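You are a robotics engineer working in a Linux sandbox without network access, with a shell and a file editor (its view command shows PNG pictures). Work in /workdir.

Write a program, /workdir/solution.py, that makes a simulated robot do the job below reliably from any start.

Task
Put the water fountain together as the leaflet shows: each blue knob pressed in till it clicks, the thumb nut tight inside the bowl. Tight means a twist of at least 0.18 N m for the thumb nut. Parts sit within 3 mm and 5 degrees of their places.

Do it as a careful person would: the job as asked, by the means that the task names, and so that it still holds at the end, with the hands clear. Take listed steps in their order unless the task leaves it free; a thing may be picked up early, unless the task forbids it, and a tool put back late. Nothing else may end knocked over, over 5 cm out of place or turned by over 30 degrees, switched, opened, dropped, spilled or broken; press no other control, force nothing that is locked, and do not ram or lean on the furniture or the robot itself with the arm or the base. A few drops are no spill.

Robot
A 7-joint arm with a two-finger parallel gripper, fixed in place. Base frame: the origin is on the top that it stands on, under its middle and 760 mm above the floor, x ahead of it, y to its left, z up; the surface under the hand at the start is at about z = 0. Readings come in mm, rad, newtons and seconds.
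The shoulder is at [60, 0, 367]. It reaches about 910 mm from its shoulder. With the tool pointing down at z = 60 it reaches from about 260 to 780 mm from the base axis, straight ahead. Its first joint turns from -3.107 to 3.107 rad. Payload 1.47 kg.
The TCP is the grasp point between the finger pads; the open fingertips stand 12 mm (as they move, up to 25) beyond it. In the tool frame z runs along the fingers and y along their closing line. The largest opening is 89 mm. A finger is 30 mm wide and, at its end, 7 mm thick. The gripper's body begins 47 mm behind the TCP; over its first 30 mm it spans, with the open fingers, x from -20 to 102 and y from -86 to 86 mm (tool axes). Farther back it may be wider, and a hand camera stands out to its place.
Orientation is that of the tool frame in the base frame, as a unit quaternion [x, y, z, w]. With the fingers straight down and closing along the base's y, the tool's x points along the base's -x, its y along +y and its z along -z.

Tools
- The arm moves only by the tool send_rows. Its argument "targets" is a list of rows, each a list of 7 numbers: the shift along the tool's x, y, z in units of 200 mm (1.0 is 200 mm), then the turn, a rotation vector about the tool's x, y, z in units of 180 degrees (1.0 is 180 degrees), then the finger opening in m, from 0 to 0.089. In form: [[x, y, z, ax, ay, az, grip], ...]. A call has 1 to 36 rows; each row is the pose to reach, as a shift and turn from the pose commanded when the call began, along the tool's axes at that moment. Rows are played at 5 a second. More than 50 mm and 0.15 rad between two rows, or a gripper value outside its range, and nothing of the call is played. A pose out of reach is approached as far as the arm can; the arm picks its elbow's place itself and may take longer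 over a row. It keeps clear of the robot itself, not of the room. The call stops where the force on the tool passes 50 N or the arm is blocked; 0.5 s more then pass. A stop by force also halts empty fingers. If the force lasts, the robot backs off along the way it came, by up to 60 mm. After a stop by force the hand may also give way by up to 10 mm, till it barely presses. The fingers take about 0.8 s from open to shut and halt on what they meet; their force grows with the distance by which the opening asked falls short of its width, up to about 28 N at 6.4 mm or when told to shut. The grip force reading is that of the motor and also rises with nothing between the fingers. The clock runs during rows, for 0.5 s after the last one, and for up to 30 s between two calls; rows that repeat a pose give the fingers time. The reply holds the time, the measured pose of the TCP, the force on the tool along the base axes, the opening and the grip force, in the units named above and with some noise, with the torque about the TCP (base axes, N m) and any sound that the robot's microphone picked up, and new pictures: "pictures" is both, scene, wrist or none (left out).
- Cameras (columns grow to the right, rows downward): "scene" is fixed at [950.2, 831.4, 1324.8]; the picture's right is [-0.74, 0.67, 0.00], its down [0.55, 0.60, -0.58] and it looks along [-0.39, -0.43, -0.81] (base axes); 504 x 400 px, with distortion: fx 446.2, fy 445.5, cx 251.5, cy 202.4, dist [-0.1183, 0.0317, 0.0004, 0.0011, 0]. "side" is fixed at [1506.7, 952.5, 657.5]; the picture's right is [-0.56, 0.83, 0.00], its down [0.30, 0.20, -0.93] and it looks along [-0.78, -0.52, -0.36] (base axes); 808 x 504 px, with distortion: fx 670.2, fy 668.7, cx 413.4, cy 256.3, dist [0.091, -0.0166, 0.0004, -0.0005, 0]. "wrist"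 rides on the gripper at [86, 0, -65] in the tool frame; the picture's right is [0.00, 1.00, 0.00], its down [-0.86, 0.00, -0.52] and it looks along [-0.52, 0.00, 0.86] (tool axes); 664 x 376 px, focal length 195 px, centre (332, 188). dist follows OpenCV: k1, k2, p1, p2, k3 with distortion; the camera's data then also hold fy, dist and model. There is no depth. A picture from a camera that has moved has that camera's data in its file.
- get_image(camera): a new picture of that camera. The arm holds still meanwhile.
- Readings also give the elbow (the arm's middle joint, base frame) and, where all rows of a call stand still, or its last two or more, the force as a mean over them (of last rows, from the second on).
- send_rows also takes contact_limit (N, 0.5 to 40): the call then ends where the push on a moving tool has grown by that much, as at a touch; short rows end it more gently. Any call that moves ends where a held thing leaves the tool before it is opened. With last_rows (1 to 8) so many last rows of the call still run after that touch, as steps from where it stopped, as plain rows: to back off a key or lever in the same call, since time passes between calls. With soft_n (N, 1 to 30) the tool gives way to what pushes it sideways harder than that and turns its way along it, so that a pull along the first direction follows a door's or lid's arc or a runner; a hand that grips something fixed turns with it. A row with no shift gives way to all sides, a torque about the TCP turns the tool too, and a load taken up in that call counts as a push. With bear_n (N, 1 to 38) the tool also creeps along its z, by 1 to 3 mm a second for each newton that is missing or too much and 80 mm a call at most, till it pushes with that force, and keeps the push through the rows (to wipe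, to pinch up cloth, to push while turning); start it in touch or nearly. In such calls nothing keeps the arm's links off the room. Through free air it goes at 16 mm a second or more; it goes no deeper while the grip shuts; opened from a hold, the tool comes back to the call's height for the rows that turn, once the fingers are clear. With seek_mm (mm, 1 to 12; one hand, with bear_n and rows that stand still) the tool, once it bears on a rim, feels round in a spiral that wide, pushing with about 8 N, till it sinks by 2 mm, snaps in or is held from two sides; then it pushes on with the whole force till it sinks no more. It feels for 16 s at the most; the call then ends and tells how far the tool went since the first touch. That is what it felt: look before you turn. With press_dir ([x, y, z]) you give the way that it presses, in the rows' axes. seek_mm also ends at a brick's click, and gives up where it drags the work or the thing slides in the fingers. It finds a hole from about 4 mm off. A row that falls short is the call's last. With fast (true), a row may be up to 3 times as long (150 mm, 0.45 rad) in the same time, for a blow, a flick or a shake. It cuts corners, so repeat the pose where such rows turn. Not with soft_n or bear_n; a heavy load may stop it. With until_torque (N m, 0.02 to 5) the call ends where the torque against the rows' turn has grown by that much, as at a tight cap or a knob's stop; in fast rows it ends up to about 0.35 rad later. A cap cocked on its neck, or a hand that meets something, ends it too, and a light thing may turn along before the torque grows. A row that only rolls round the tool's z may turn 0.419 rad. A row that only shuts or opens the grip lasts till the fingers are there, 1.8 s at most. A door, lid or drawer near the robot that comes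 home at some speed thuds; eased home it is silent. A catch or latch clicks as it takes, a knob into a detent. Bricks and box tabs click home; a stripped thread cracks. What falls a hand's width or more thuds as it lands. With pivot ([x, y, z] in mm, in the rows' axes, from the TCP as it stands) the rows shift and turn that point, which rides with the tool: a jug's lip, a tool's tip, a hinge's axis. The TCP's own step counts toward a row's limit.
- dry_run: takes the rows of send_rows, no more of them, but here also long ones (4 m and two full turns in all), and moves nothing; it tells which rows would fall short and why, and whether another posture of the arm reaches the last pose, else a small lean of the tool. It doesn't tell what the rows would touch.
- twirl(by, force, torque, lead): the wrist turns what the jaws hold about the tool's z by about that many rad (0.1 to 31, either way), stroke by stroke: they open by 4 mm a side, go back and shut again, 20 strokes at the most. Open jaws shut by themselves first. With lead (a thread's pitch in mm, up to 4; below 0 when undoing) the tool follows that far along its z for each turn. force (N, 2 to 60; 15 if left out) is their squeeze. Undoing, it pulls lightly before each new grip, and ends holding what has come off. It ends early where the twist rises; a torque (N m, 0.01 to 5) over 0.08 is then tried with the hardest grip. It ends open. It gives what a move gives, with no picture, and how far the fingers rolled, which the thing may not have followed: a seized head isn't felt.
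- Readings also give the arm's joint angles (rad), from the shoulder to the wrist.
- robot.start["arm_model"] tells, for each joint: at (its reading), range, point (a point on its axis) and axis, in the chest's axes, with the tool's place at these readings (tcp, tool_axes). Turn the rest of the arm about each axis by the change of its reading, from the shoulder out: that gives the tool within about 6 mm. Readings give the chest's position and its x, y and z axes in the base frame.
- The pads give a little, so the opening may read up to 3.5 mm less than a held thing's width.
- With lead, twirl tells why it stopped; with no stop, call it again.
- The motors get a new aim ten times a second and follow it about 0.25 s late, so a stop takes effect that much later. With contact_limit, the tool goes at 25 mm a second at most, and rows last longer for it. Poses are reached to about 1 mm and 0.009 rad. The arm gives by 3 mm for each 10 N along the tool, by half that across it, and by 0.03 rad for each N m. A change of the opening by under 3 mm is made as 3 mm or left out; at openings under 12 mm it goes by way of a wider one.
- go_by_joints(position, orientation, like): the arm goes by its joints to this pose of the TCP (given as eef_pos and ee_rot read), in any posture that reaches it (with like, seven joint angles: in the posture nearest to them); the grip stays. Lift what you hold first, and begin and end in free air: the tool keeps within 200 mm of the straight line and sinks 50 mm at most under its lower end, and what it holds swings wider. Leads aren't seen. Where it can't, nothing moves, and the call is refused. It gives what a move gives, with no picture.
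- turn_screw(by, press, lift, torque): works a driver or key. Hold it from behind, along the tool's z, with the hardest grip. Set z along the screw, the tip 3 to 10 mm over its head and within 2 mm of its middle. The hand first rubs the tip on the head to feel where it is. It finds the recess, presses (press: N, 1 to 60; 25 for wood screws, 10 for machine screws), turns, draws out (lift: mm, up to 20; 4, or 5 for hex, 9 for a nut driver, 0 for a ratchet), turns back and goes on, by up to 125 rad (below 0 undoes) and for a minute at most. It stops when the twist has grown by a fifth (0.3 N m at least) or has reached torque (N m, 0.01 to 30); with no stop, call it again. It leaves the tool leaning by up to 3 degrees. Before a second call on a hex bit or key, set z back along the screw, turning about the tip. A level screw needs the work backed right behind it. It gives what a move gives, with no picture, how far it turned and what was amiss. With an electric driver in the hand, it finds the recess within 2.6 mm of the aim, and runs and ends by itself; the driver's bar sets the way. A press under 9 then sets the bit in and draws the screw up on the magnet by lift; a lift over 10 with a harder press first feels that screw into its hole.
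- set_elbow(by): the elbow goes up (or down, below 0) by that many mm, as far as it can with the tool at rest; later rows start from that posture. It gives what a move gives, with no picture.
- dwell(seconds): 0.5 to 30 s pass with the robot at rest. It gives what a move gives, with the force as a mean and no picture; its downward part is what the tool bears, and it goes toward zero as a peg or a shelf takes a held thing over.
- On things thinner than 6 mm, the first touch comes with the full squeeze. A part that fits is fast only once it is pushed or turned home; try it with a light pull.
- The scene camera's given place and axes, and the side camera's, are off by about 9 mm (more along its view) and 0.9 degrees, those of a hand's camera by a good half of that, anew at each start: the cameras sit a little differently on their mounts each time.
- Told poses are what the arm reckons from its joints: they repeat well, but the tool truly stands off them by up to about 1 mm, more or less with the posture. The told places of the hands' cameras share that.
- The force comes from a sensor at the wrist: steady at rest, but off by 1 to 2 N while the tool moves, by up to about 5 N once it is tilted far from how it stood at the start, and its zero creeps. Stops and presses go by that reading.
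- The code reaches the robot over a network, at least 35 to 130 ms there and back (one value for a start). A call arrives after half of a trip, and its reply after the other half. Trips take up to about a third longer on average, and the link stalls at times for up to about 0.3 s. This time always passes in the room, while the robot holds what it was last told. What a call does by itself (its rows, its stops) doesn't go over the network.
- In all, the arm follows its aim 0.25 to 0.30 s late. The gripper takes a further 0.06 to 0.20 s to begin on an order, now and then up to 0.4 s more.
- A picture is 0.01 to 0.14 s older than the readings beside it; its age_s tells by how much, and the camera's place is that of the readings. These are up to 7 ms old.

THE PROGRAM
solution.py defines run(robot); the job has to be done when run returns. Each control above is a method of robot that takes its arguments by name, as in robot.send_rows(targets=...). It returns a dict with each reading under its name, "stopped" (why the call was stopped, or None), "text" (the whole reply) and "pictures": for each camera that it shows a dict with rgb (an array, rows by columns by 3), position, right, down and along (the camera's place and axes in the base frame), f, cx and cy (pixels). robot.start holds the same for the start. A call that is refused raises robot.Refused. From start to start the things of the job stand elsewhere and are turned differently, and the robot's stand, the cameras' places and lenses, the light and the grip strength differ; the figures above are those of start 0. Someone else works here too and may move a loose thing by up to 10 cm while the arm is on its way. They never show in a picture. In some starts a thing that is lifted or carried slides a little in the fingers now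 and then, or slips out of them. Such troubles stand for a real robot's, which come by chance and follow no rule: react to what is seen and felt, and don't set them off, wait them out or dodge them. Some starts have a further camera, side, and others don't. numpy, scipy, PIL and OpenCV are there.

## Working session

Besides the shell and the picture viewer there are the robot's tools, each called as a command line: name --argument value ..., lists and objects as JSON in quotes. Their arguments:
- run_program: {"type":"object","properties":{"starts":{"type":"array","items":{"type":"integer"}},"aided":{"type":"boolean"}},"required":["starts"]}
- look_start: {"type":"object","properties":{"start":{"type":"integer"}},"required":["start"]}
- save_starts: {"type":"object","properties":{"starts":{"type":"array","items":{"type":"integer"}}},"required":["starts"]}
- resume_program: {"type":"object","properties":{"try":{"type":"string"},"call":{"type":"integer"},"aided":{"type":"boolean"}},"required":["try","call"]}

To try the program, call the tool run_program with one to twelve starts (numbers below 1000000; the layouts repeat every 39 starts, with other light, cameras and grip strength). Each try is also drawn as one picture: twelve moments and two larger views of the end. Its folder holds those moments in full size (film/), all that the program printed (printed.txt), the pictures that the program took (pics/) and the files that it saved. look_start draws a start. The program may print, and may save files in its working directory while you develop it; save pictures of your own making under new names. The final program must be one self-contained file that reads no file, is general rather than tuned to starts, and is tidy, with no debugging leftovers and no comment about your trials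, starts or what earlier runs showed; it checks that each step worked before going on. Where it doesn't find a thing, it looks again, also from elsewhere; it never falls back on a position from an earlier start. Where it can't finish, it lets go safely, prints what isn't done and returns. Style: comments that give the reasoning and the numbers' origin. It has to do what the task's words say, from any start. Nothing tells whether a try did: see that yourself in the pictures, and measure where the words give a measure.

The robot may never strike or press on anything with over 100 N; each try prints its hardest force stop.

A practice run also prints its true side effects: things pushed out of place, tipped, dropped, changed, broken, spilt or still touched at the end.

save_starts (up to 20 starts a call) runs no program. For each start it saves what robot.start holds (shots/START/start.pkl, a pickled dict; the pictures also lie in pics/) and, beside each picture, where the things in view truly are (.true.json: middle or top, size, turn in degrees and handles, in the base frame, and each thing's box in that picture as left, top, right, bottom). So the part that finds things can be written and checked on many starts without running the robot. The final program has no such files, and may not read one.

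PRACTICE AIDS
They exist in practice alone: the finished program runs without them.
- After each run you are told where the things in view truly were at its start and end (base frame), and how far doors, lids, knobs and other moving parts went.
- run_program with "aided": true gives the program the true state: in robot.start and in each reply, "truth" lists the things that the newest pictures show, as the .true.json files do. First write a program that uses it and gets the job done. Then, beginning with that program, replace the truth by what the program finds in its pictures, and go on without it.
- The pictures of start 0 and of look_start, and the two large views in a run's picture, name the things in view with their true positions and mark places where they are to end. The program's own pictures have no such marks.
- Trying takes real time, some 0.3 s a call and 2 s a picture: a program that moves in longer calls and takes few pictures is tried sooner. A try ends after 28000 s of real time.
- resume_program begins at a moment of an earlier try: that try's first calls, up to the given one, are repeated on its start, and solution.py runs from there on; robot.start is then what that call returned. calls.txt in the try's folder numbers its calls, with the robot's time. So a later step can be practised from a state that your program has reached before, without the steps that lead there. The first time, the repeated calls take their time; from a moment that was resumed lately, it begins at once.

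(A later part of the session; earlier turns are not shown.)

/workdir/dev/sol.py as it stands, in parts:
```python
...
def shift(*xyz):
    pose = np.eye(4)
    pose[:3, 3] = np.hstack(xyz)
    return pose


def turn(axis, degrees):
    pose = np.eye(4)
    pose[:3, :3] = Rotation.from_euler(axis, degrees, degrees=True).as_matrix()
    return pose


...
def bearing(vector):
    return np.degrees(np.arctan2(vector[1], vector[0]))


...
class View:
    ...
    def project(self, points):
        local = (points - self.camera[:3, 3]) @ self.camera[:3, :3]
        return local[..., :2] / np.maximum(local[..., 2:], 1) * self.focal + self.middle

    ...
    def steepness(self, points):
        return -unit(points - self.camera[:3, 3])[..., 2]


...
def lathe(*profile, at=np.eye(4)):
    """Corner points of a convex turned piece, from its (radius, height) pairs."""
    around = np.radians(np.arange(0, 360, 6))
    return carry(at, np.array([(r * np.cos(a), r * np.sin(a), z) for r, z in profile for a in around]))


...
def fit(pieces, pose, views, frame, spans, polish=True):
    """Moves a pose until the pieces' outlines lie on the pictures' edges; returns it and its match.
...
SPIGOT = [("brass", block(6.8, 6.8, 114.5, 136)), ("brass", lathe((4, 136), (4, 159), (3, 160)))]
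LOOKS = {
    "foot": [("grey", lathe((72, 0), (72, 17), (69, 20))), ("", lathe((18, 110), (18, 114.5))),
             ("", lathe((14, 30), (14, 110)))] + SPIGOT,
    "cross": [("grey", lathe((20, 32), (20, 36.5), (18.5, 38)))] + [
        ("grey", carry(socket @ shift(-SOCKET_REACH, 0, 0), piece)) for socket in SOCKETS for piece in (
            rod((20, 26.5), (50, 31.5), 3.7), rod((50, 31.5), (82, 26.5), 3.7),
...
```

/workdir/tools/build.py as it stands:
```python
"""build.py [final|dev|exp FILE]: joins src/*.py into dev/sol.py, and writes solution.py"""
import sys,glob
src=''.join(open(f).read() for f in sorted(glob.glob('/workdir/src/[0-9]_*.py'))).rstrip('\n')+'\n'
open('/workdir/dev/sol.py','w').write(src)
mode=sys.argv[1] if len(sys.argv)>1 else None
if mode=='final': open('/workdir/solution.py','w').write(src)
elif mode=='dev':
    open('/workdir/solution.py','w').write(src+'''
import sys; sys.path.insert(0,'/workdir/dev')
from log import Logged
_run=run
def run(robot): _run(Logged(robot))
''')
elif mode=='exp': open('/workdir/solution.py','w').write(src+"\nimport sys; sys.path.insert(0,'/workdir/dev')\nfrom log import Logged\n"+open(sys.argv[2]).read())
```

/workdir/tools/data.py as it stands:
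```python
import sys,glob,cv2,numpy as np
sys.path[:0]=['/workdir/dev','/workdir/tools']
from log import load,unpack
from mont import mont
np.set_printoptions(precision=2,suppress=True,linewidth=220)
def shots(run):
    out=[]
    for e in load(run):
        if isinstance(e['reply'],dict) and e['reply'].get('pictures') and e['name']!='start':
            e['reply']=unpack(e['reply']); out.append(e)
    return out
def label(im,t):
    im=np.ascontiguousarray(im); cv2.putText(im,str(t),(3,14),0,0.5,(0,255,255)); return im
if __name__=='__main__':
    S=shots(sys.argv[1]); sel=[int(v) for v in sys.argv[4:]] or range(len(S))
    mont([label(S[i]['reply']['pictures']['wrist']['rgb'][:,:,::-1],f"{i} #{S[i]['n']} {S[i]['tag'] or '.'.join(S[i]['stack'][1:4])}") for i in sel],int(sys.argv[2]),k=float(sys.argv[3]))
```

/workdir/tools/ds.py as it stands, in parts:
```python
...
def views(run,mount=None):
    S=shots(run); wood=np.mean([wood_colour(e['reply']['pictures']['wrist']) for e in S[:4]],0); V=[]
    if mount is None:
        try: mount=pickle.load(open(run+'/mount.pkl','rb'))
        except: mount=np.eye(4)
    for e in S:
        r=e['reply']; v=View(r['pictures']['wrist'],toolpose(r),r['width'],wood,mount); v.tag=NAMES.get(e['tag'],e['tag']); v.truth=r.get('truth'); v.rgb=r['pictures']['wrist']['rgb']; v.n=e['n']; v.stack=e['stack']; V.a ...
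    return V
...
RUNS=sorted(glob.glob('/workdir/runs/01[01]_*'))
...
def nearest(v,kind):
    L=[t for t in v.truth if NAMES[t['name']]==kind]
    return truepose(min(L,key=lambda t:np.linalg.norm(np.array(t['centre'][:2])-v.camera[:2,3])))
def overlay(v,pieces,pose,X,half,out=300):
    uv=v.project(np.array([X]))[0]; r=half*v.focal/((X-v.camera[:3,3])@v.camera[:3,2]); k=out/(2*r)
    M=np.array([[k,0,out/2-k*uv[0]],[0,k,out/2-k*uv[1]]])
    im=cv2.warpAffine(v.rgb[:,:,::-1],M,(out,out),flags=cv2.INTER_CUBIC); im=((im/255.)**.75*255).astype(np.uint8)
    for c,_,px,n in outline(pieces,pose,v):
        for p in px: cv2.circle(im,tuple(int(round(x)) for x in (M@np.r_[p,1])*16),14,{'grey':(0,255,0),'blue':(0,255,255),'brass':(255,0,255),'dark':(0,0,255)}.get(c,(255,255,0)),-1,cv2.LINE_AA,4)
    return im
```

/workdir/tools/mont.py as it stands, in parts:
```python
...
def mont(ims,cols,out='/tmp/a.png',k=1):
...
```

```bash
cd /workdir; cat runs/005_start2/solution.py | tail -80; echo ------; tail -70 runs/006_start2/solution.py; echo -----; tail -50 runs/007_start2/solution.py
```

```text
import sys,os; sys.path.insert(0,'/workdir/dev')
from base0 import *
def run(robot):
    a=Arm(robot)
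    T={t['name']:t for t in robot.start['truth']}
    F=np.array(T['fountain foot']['centre'])*[1,1,0]; fy=T['fountain foot']['yaw']
    C=np.array(T['tap cross']['centre'])*[1,1,0]; cy=T['tap cross']['yaw']
    yaw=(cy+45+45)%90-45
    a.go(C+Z*250,down(yaw)); a.move(C+Z*110,down(yaw),grip=60); a.snap('crosshover')
    a.move(C+Z*(25+tip(40)),down(yaw),contact_limit=8); a.say('down'); a.snap('crossdown')
    a.move(a.p,grip=0); a.say('shut'); a.snap('crossshut'); zc=a.p[2]
    a.move(a.p+Z*170); d=a.snap('crossup',n=4); a.say('up'); print(things(d,'tap cross'))
    yaw2=(fy+45-yaw+45)%90-45+yaw
    a.move(F+Z*(zc+160-16+10),down(yaw2),hold=2); d=a.snap('crossover'); print(things(d,'tap cross'))
    a.move(F+Z*(zc+114.5-17-3),down(yaw2),contact_limit=6); a.say('lower'); d=a.snap('crosslow',n=4);  print(things(d,'tap cross'))
    a.bear(10,seek=4); d=a.snap('crossseek',n=4); print(things(d,'tap cross'),things(d,'fountain foot'))
    a.move(a.p,grip=60); a.move(a.p+Z*100); d=a.snap('crossdone'); a.shot('s','side');print(things(d,'tap cross'),things(d,'fountain foot'))
    cy=things(d,'tap cross')[0]['yaw']
    for K,ky,th,sock,az in [([297,298,11.5],-175,40,cy+90*round((180-cy)/90),90),([329,579,11.5],14,10,cy+90*round((-90-cy)/90),70)]:
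        ax=U(ky); H=np.array(K)-8*ax
        R=down(ky,th); s=max(0,(th-15)/30*7); dd=(10-(15-s)*np.sin(np.radians(th)))/np.cos(np.radians(th))
        loc=np.array([-s,0,tip(23)-dd]); P=H-R@loc
        a.move(a.p*[1,1,0]+Z*300)
        a.go(P*[1,1,0]+Z*250,R); a.move(P+Z*70,R,grip=36); a.snap('khover')
        a.move(P,R,contact_limit=6); a.say('kdown'); a.snap('kdown')
        a.move(a.p,grip=0); a.say('kshut'); a.snap('kshut'); loc=a.R.T@(H-a.p); loc[1]=0; axl=a.R.T@ax
        a.move(a.p+Z*260); d=a.snap('kup'); print(things(d,'tap knob'))
        R2=down(az+180,th-90); print('axis',R2@axl)
        S=F+U(sock)*92+Z*136
        P=S+Z*(25+8)-R2@loc
        a.go(P+Z*80,R2); a.move(P,R2,hold=2); d=a.snap('kover'); print(things(d,'tap knob'),S); a.shot('s','side')
        a.move(P-Z*24,R2,contact_limit=4); a.say('klower'); d=a.snap('klow',n=4); a.say('rest'); print(things(d,'tap knob'))
        a.bear(25,seek=3,dirn=-Z); d=a.snap('kseek',n=4); a.say('rest'); print(things(d,'tap knob'),things(d,'fountain foot'),things(d,'tap cross')); a.shot('s','side')
        a.move(a.p,grip=36); a.move(a.p+Z*60); d=a.snap('kdone');print(things(d,'tap knob'))
------
import sys,os; sys.path.insert(0,'/workdir/dev')
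from base0 import *
def run(robot):
    a=Arm(robot); a.grip=.036
    F=np.array([381,150,0.])
    a.move(a.p+Z*100)
    W=np.array([382,-336,0.]); R=down(-40)
    a.go(W+Z*250,R); a.move(W+Z*90,grip=56); a.snap('whover')
    a.move(W+Z*(1.5+tip(40)),R,contact_limit=6); a.say('wdown'); a.move(a.p,grip=0); a.say('wshut'); a.snap('wshut'); z=a.p[2]
    a.move(a.p+Z*220); d=a.snap('wup'); a.say('up')
    R=down(45+4); a.go(F+Z*260,R); a.move(F+Z*(z+168),R,hold=2); d=a.snap('wover'); print(things(d,'cork washer'))
    a.move(F+Z*(z+135),R,contact_limit=3); a.say('wlow'); d=a.snap('wlow'); print(things(d,'cork washer'))
    a.bear(8,seek=4); d=a.snap('wseek'); print(things(d,'cork washer'))
    a.move(a.p,grip=56); a.move(a.p+Z*100); d=a.snap('wdone'); print(things(d,'cork washer'))
    B=np.array([245,-180,0.]); R=down(-130); off=R[:,1]*62
    print('off',off)
    if off@B<0: off=-off
    a.go(B+off+Z*250,R); a.move(B+off+Z*130,R,grip=30); a.snap('bhover')
    a.move(B+off+Z*80,R,contact_limit=5); a.say('bdown'); a.snap('bdown'); a.move(a.p,grip=0); a.say('bshut'); d=a.snap('bshut'); print(things(d,'glass bowl'))
    a.move(a.p+Z*200); d=a.snap('bup',n=4); a.say('up'); t=things(d,'glass bowl'); print(t); a.shot('s','side')
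    loc=a.R.T@(np.array(t[0]['centre'])-a.p); print('loc',loc)
    R=down(-90+4); a.move(F+Z*(168+37.5)-R@loc,R,hold=2); d=a.snap('bover'); print(things(d,'glass bowl'))
    a.move(a.p-Z*26,R,contact_limit=3); a.say('blow'); d=a.snap('blow'); print(things(d,'glass bowl'))
    a.bear(6,seek=5); d=a.snap('bseek'); print(things(d,'glass bowl'))
    a.move(a.p,grip=30); a.move(a.p+Z*100); d=a.snap('bdone'); print(things(d,'glass bowl'))
    N=np.array([232,-362,15.5]); ax=U(215)*np.cos(.055)+Z*np.sin(.055); H=N-ax*14.5
    th=45; R=down(215,th+3); s=4; dd=(12.5-(15-s)*np.sin(np.radians(th)))/np.cos(np.radians(th))
    loc=np.array([-s,0,tip(28)-dd]); P=H-R@loc
    a.go(P*[1,1,0]+Z*300,R); a.move(P+Z*70,R,grip=48); a.snap('nhover')
    a.move(P,R,contact_limit=6); a.say('ndown'); a.snap('ndown')
    a.move(a.p,grip=0); a.say('nshut'); a.snap('nshut'); loc=a.R.T@(H-a.p); loc[1]=0; axl=a.R.T@ax
    a.move(a.p+Z*150); d=a.snap('nup',n=4); a.say('up'); print(things(d,'thumb nut'))
    R2=down(150,th-90); print('axis',R2@axl)
    S=np.array([450,-100,0.]); P=S+Z*39-R2@loc
    a.go(P+Z*120,R2); a.move(P+Z*10,R2); d=a.snap('nover'); print(things(d,'thumb nut'))
    a.move(P-Z*4,R2,contact_limit=3); a.say('nlow'); a.move(a.p,grip=48); a.move(a.p+Z*120); d=a.snap('nset'); t=things(d,'thumb nut'); print(t)
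    S=np.array(t[0]['centre'])*[1,1,0]; R=down(0)
    a.go(S+Z*160,R); a.move(S+Z*100,R); a.snap('n2hover'); a.move(S+Z*(29+tip(28)),R,contact_limit=6); a.move(a.p,grip=0); a.say('n2shut'); z=a.p[2]; a.snap('n2shut')
    a.move(a.p+Z*260); a.move(F+Z*(z+250),R); a.move(F+Z*(z+168),R,hold=2); d=a.snap('n2over'); print(things(d,'thumb nut'))
    a.move(F+Z*(z+145),R,contact_limit=3); a.say('n2low'); d=a.snap('n2low'); print(things(d,'thumb nut'))
    a.bear(5,rows=5); d=a.snap('n2bear'); print(things(d,'thumb nut'))
    for k in range(3):
        a.take(robot.twirl(by=12.56,force=20,torque=0.25,lead=1.5)); a.say('twirl'); d=a.snap('tw'); print(things(d,'thumb nut'),things(d,'fountain foot'),things(d,'glass bowl'))
        a.grip=a.d['width']/1000
-----
import sys,os; sys.path.insert(0,'/workdir/dev')
from base0 import *
def run(robot):
    a=Arm(robot); a.grip=.045
    F=np.array([381,150,0.])
    def st(d): print(things(d,'thumb nut'),things(d,'fountain foot'),things(d,'glass bowl'),things(d,'tap cross'))
    for k in range(3):
        r=a.take(robot.twirl(by=12.56,force=20,torque=0.25,lead=1.25)); a.say('twirl'); print(r.keys()); d=a.snap('tw'); st(d)
        if r['stopped']: break
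    a.move(a.p,grip=0); a.take(robot.dwell(seconds=1)); a.say('grip')
    for tq in (.2,.3,.4):
        R0=a.R.copy()
        a.take(robot.send_rows(targets=[[0,0,0,0,0,.02*k/np.pi,0] for k in range(1,31)],until_torque=tq)); a.say('turn'); print(Ro.from_matrix(R0.T@a.R).as_rotvec())
        a.take(robot.dwell(seconds=1)); a.say('hold'); st(a.snap('t'))
    a.move(a.p,grip=45); a.move(a.p+Z*120); a.snap('nutdone')
    S=np.array([385,475,0.]); R=down(50)
    a.go(S+Z*300,R); a.move(S+Z*110,R,grip=40); a.snap('shover'); a.move(S+Z*(12+25),R,contact_limit=6); a.move(a.p,grip=0); a.say('sshut'); a.snap('sshut'); z=a.p[2]
    a.move(a.p+Z*270); d=a.snap('sup',n=4); a.say('up'); a.move(F+Z*(z+235),R); d=a.snap('sover'); print(things(d,'ice sieve'))
    a.move(F+Z*(z+190),R,contact_limit=3); a.say('slow'); d=a.snap('slow'); print(things(d,'ice sieve'))
    a.move(a.p,grip=40); a.move(a.p+Z*100); d=a.snap('sdone'); print(things(d,'ice sieve'))
    S=np.array([423,323,0.]); R=down(40)
    a.move(S+Z*330,R); a.move(S+Z*140,R,grip=45); a.snap('lhover'); a.move(S+Z*(44+25),R,contact_limit=6); a.move(a.p,grip=0); a.say('lshut'); a.snap('lshut'); z=a.p[2]
    a.move(a.p+Z*270); d=a.snap('lup',n=4); a.say('up'); a.move(F+Z*(z+250),R); d=a.snap('lover'); print(things(d,'domed lid'))
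    a.move(F+Z*(z+205),R,contact_limit=3); a.say('llow'); d=a.snap('llow'); print(things(d,'domed lid'))
    a.move(a.p,grip=45); a.move(a.p+Z*100); d=a.snap('ldone'); print(things(d,'domed lid'))
    a.go([560,150,330],down(0,-30)); a.view([381,150,200],0,200,-45,'final')
```

```bash
cd /workdir; python tools/lay.py | cut -c1-220 | head -45
```

```text
0 13 [] True
1 11 [] False
2 11 [] False
3 11 [] False
4 13 [] True
5 11 [('tap knob', 0, 25.0)] False
6 12 [] False
7 12 [] False
8 11 [] False
9 11 [] False
10 11 [('tap knob', 90, 11.0)] False
11 11 [] False
12 12 [] False
13 11 [('tap knob', 0, 25.0)] False
14 13 [] True
15 11 [] False
16 13 [] True
17 13 [] True
18 13 [] True
19 11 [('tap knob', 0, 25.0)] False
20 12 [] False
21 11 [] False
22 11 [] False
23 11 [] False
24 11 [] False
25 11 [] False
26 11 [] False
27 13 [] True
28 13 [('tap knob', 0, 25.0)] True
29 11 [('tap knob', 90, 11.0)] False
30 13 [] True
31 11 [] False
32 11 [] False
33 11 [] False
34 11 [('tap knob', 90, 11.0)] False
35 11 [] False
36 13 [] True
37 11 [('tap knob', 0, 25.0)] False
38 11 [('tap knob', 0, 25.0)] False
```

View /tmp/lay0.png

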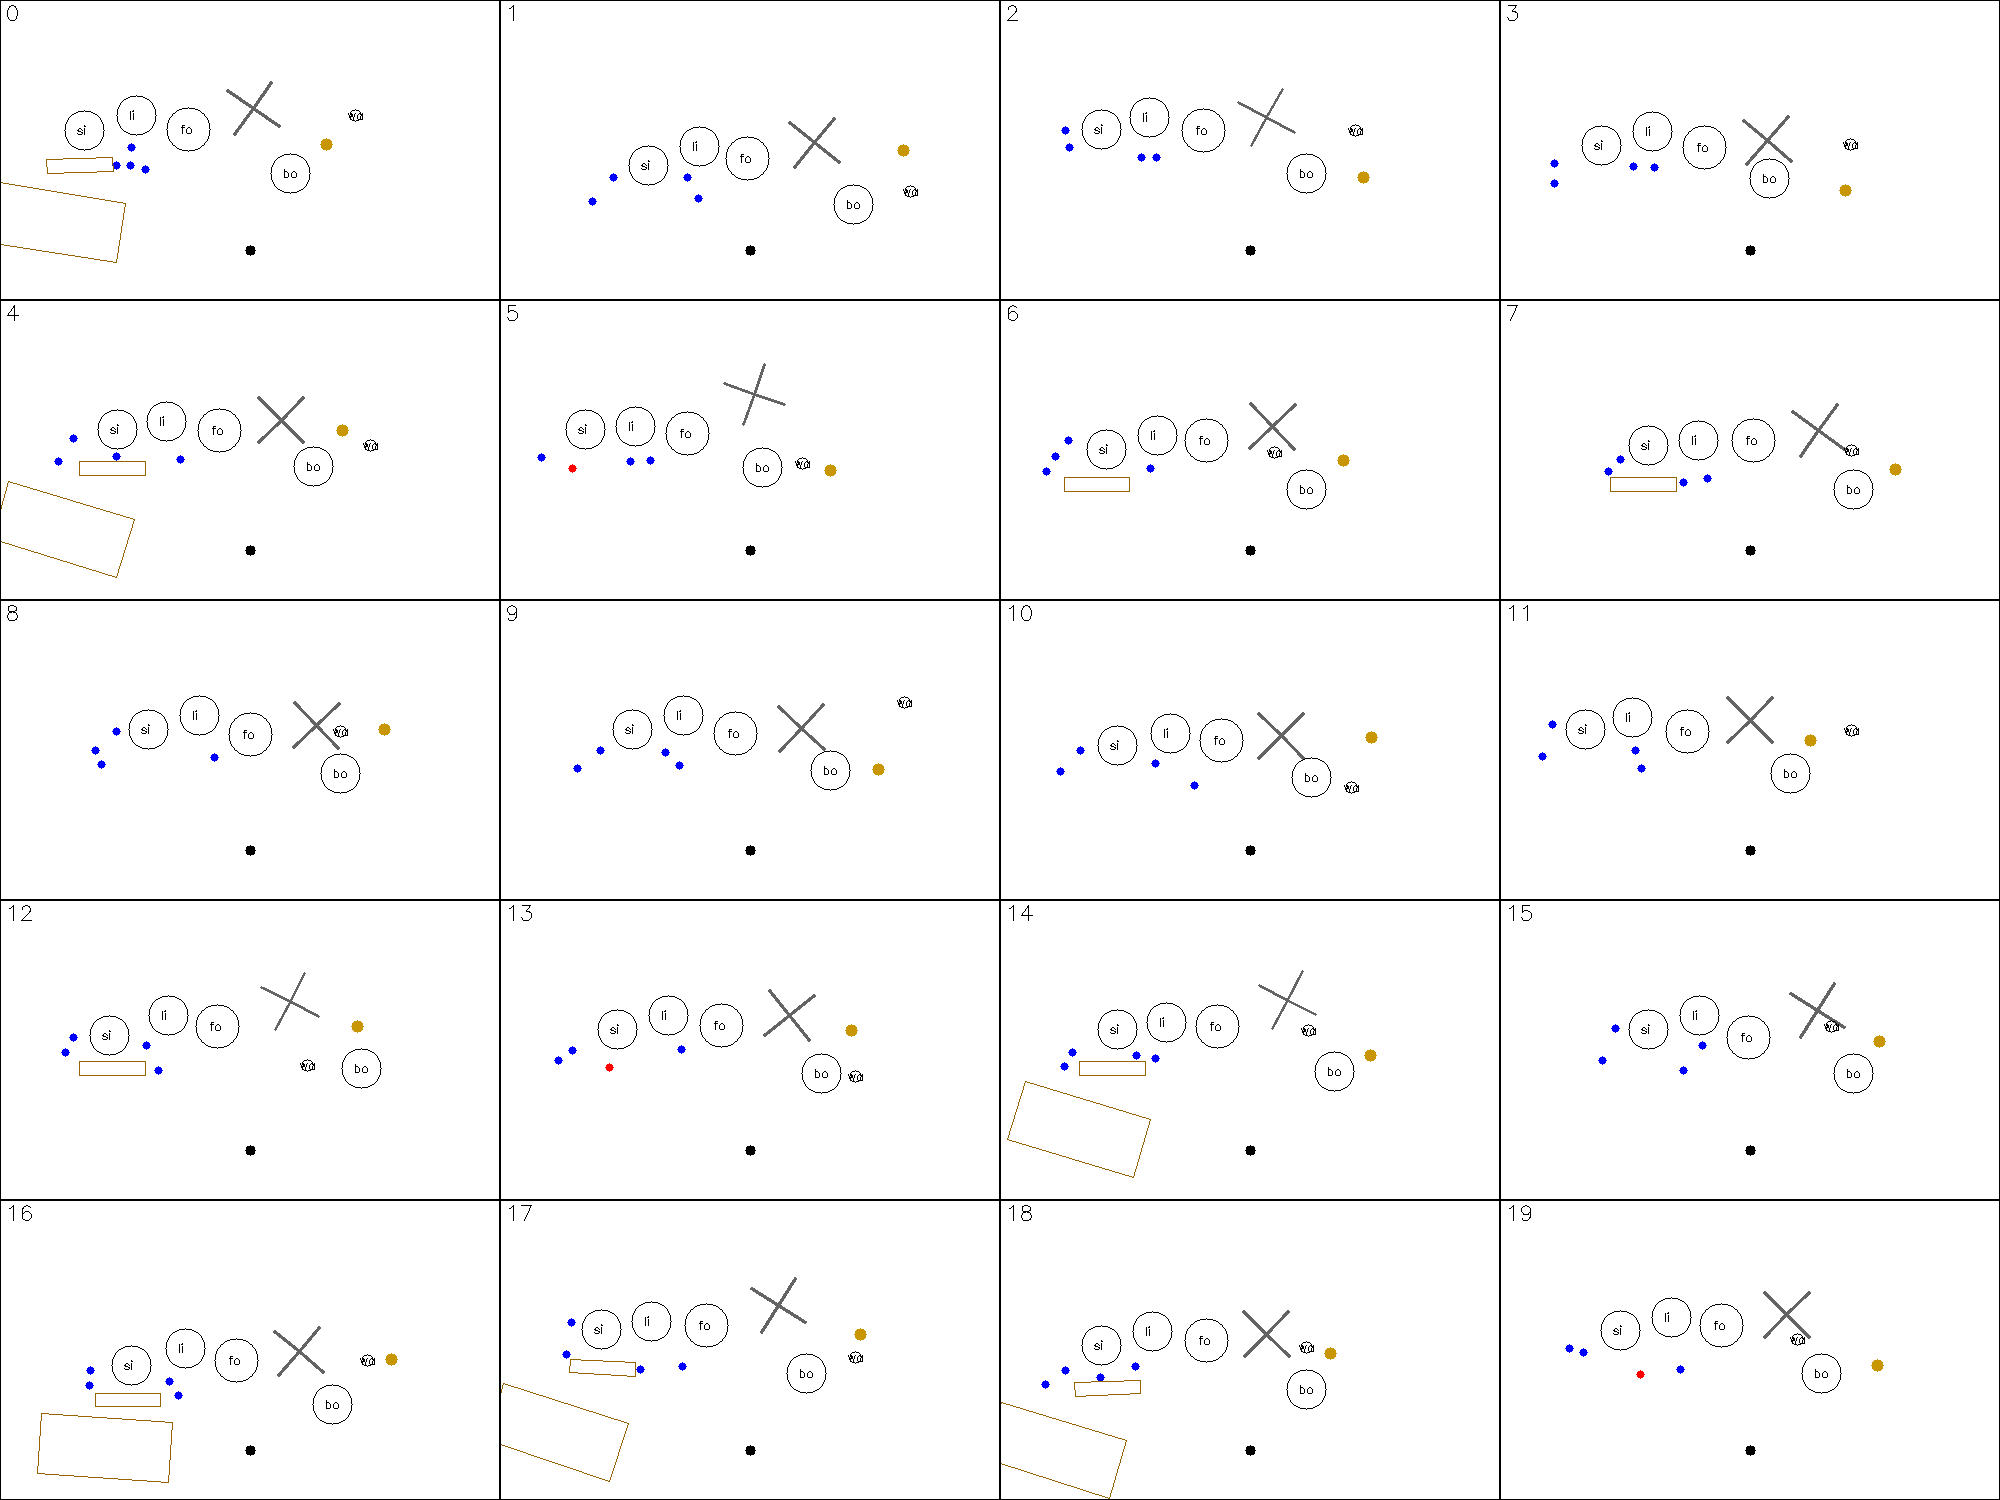

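View /workdir/runs/007_start2/film.png

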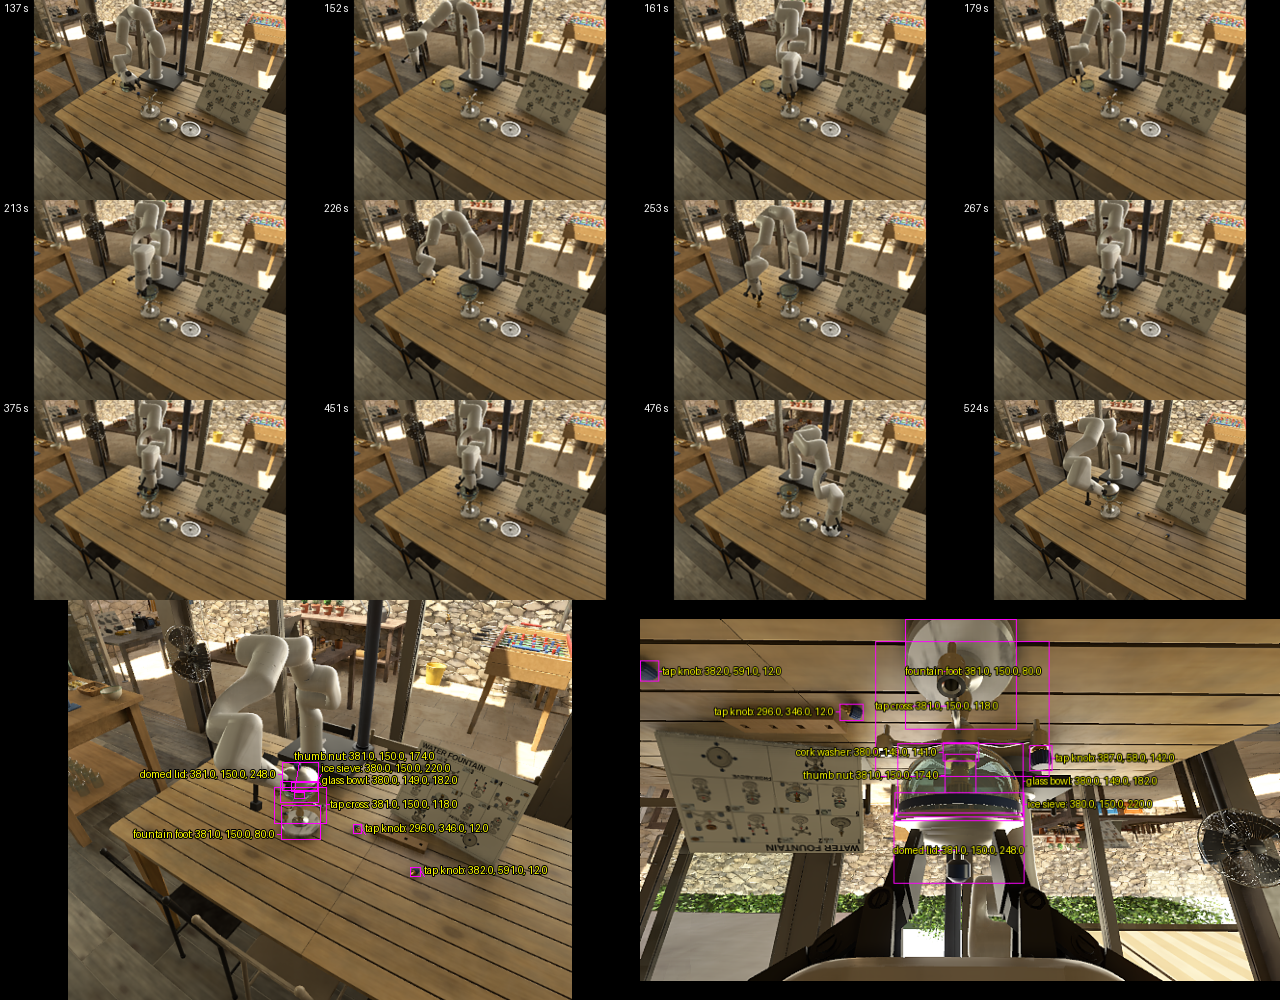

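```bash
cd /workdir; cat > /tmp/t1.py <<'E'
import sys; sys.path.insert(0,'/workdir/tools')
from ds import *
ims=[]
for run in RUNS:
    V=views(run); F=[v for v in V if v.tag=='foot']
    T=nearest(F[0],'foot'); ty=bearing(T[:3,0])
    t=time.time()
    p,m=fit(LOOKS['foot'][:1],shift(T[:3,3]+[2,-1,0]),F,shift(T[:3,3]),(6,6,0,0,0,0))
    pieces=[('',lathe((14,30),(14,110)))][:0]+SPIGOT
    res=[]
    for name,W in (('all',F),('nadir',[v for v in F if v.steepness(np.array([T[:3,3]+[0,0,136]]))[0]>.95])):
        if not W: res.append(None); continue
        c=[fit(pieces,p@turn('z',y),W,p,(2,2,0,0,0,10)) for y in range(0,90,15)]
        q,mm=max(c,key=lambda x:x[1])
        res.append((name,len(W),(q[:2,3]-T[:2,3]).round(1),round((bearing(q[:3,0])-ty+45)%90-45,1),round(mm,2),[round((bearing(a[:3,0])-ty+45)%90-45) for a,b in c]))
    print(run[-7:],round(ty),(p[:2,3]-T[:2,3]).round(1),round(m,2),*res,round(time.time()-t,1))
    if len(ims)<18 and len(F)==6:
        for v in F: ims.append(overlay(v,pieces,q,q[:3,3]+[0,0,136],30,240))
mont(ims,6)
E
python /tmp/t1.py 2>&1 | sed 's/np.float64//g; s/array//g'
```

```text
start44 89 [ 0. -1.] 0.54 ('all', 6, ([-0.1, -0.6]), (4.6), np.float32(0.5), [3, 5, 12, 43, -8, 1]) ('nadir', 3, ([ 0.4, -0.7]), (-1.2), np.float32(0.49), [2, 5, 16, 36, -9, -1]) 0.4
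start47 86 [ 0.4 -0.1] 0.54 ('all', 5, ([-0.2,  0.2]), (0.3), np.float32(0.56), [0, 2, 13, -25, -5, 0]) ('nadir', 2, ([-0.1,  0.4]), (2.2), np.float32(0.5), [2, 8, 20, -30, -13, -4]) 0.3
start66 92 [0.4 0.2] 0.5 ('all', 6, ([-0.2, -0. ]), (3.1), np.float32(0.47), [2, 3, 10, 38, -16, 0]) ('nadir', 3, ([-0.1, -0.2]), (-0.1), np.float32(0.51), [0, 1, 10, 39, -19, -2]) 0.3
start39 84 [0.5 0.3] 0.55 ('all', 6, ([0.3, 0.6]), (0.6), np.float32(0.49), [2, 4, 12, -23, -4, 1]) ('nadir', 3, ([0.5, 0.8]), (-0.6), np.float32(0.58), [1, 4, 16, -21, -3, -1]) 0.3
start40 90 [-0.8  0.4] 0.66 ('all', 3, ([-0.9,  0.7]), (1.8), np.float32(0.61), [3, 4, 8, 23, -6, 2]) None 0.1
start41 94 [-0.4 -0.7] 0.6 ('all', 5, ([-0.6, -0.6]), (2.9), np.float32(0.58), [2, 3, 5, 23, -9, 0]) ('nadir', 2, ([-0.5, -0.5]), (2.4), np.float32(0.56), [1, 2, 6, 24, -17, -2]) 0.3
start42 88 [0.4 1. ] 0.49 ('all', 5, ([-0.8,  0.8]), (5.1), np.float32(0.49), [2, 5, 15, -38, -15, -1]) ('nadir', 2, ([-0.3,  0.9]), (1.2), np.float32(0.57), [1, 4, 16, -31, -15, -2]) 0.3
start43 83 [ 0.3 -0.2] 0.6 ('all', 5, ([ 0.3, -0. ]), (1.8), np.float32(0.56), [3, 6, 13, -25, -1, 2]) ('nadir', 2, ([0.4, 0.1]), (1.9), np.float32(0.63), [2, 5, 18, -20, -5, -1]) 0.3
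start45 90 [ 0.8 -0.5] 0.58 ('all', 5, ([ 0.5, -0.3]), (1.0), np.float32(0.53), [1, 3, 10, -39, -10, -2]) ('nadir', 2, ([ 0.7, -0. ]), (0.5), np.float32(0.6), [0, 4, 11, 35, -8, -3]) 0.3
start46 90 [1.7 0.7] 0.59 ('all', 4, ([1.3, 1.1]), (1.8), np.float32(0.61), [0, 2, 4, -34, -4, -1]) ('nadir', 1, ([1.7, 1.3]), (-0.1), np.float32(0.56), [0, 4, 12, -41, -11, -4]) 0.2
start48 92 [ 1.8 -0.9] 0.42 ('all', 5, ([ 0.7, -0.9]), (3.8), np.float32(0.48), [4, 5, 11, 27, -13, -1]) ('nadir', 2, ([ 1. , -0.6]), (-5.6), np.float32(0.5), [-3, 2, 15, 36, -18, -6]) 0.3
start49 90 [ 0.7 -1. ] 0.45 ('all', 5, ([-0. , -0.7]), (1.9), np.float32(0.53), [2, 3, 5, 32, -5, 0]) ('nadir', 2, ([-0.1, -0.9]), (0.5), np.float32(0.57), [1, 3, 9, 33, -7, -2]) 0.3
start50 96 [0.9 0.2] 0.54 ('all', 6, ([0.7, 0.6]), (2.2), np.float32(0.55), [1, 2, 5, 17, -25, -4]) ('nadir', 3, ([0.9, 0.8]), (-0.0), np.float32(0.57), [0, 2, 6, 22, -20, -4]) 0.3
start51 92 [1.7 0.2] 0.45 ('all', 5, ([0.7, 0.1]), (5.6), np.float32(0.54), [3, 6, 10, 26, -12, 0]) ('nadir', 2, ([1. , 0.1]), (1.2), np.float32(0.58), [1, 3, 11, 31, -15, -3]) 0.3
start52 90 [0.7 0.1] 0.55 ('all', 5, ([0.5, 0.3]), (7.1), np.float32(0.57), [3, 5, 7, 30, -6, 2]) ('nadir', 2, ([0.5, 0.3]), (-1.3), np.float32(0.59), [1, 3, 8, 36, -10, -1]) 0.3
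```

View /tmp/a.png

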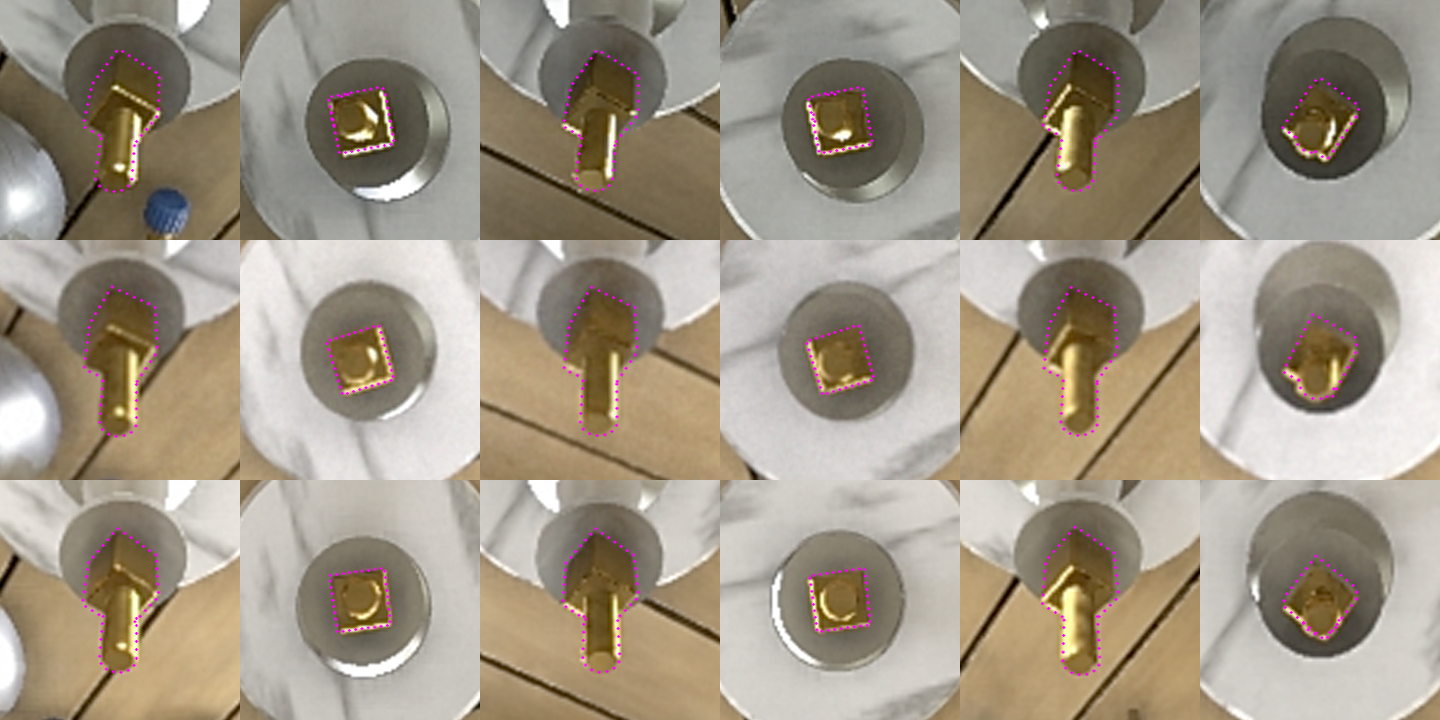

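```bash
cd /workdir; cat > /tmp/t1.py <<'E'
import sys; sys.path.insert(0,'/workdir/tools')
from ds import *
def square_turn(place,views,ch):
    x,y=np.mgrid[-40:41,-40:41]*.3
    grid=np.dstack([x,y,0*x])+place
    tot=0
    for v in views:
        for im in ch(v):
            flat=cv2.GaussianBlur(cv2.remap(im,v.project(grid).astype(np.float32),None,cv2.INTER_CUBIC),(0,0),1.5)
            gx,gy=np.gradient(flat); g=(gx+1j*gy)[(np.hypot(x,y)>5.5)&(np.hypot(x,y)<10.5)]
            tot+=(g**4/(abs(g)**2+1e-9)).sum()/(abs(g)**2).sum()
    return np.degrees(np.angle(tot))/4,abs(tot)/len(views)/len(ch(views[0]))
E=[]
for run in RUNS:
    V=views(run); F=[v for v in V if v.tag=='foot']
    T=nearest(F[0],'foot'); ty=bearing(T[:3,0])
    p,m=fit(LOOKS['foot'][:1],shift(T[:3,3]+[2,-1,0]),F,shift(T[:3,3]),(6,6,0,0,0,0))
    W=[v for v in F if v.steepness(np.array([T[:3,3]+[0,0,136]]))[0]>.99]
    if not W: continue
    r=[]
    for ch in (lambda v:[v.cool],lambda v:[np.log(v.light)],lambda v:[v.cool,np.log(v.light)]):
        for w in [[a] for a in W]+[W]:
            y,s=square_turn(p[:3,3]+[0,0,136],w,ch); r.append(f'{(y-ty+45)%90-45:5.1f}/{s:.2f}')
        r.append('|')
    print(run[-7:],*r)
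E
python /tmp/t1.py
```

```text
start44  -0.3/0.70   0.7/0.73   1.4/0.54   0.5/0.65 |   1.0/0.69   0.2/0.68  -0.3/0.45   0.3/0.61 |   0.3/0.69   0.4/0.70   0.6/0.49   0.4/0.63 |
start47   0.8/0.69   1.8/0.67   1.3/0.68 |  -0.0/0.74   1.3/0.62   0.6/0.68 |   0.4/0.71   1.6/0.65   0.9/0.68 |
start66   0.1/0.69  -0.2/0.67  -0.0/0.68 |  -0.3/0.70   0.5/0.60   0.0/0.65 |  -0.1/0.70   0.1/0.64   0.0/0.67 |
start39   0.2/0.74  -0.3/0.74  -0.7/0.62  -0.2/0.70 |  -0.5/0.73   0.1/0.63  -0.8/0.42  -0.4/0.60 |  -0.1/0.74  -0.1/0.68  -0.8/0.52  -0.3/0.65 |
start41   0.4/0.69  -0.0/0.66   0.2/0.68 |   0.4/0.71   0.1/0.72   0.2/0.72 |   0.4/0.70   0.1/0.69   0.2/0.70 |
start42   0.3/0.65   1.3/0.58   0.8/0.61 |   0.0/0.65   1.2/0.58   0.6/0.61 |   0.1/0.65   1.2/0.58   0.7/0.61 |
start43   1.0/0.73   0.8/0.65   0.9/0.69 |   1.1/0.63   0.6/0.49   0.9/0.56 |   1.0/0.68   0.7/0.57   0.9/0.62 |
start45   0.5/0.69   0.2/0.76   0.4/0.73 |  -0.2/0.63   0.2/0.75   0.0/0.69 |   0.2/0.66   0.2/0.75   0.2/0.71 |
start46  -0.1/0.75  -0.1/0.75 |  -1.0/0.60  -1.0/0.60 |  -0.5/0.67  -0.5/0.67 |
start48  -0.4/0.56   1.0/0.49   0.2/0.52 |   0.7/0.44   1.8/0.57   1.3/0.50 |   0.1/0.50   1.4/0.53   0.8/0.51 |
start49  -0.1/0.70  -0.0/0.68  -0.1/0.69 |  -2.1/0.59   1.6/0.52  -0.3/0.55 |  -1.0/0.64   0.7/0.60  -0.2/0.62 |
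start50   0.3/0.67  -0.5/0.68  -0.1/0.67 |   0.5/0.61  -1.3/0.72  -0.5/0.66 |   0.4/0.64  -0.9/0.70  -0.3/0.67 |
start51   0.4/0.69   0.8/0.64   0.6/0.66 |  -0.2/0.62   1.0/0.64   0.4/0.63 |   0.1/0.65   0.9/0.64   0.5/0.65 |
start52  -0.3/0.67  -0.5/0.70  -0.4/0.68 |   0.8/0.57   1.1/0.51   1.0/0.54 |   0.2/0.62   0.2/0.61   0.2/0.61 |
```

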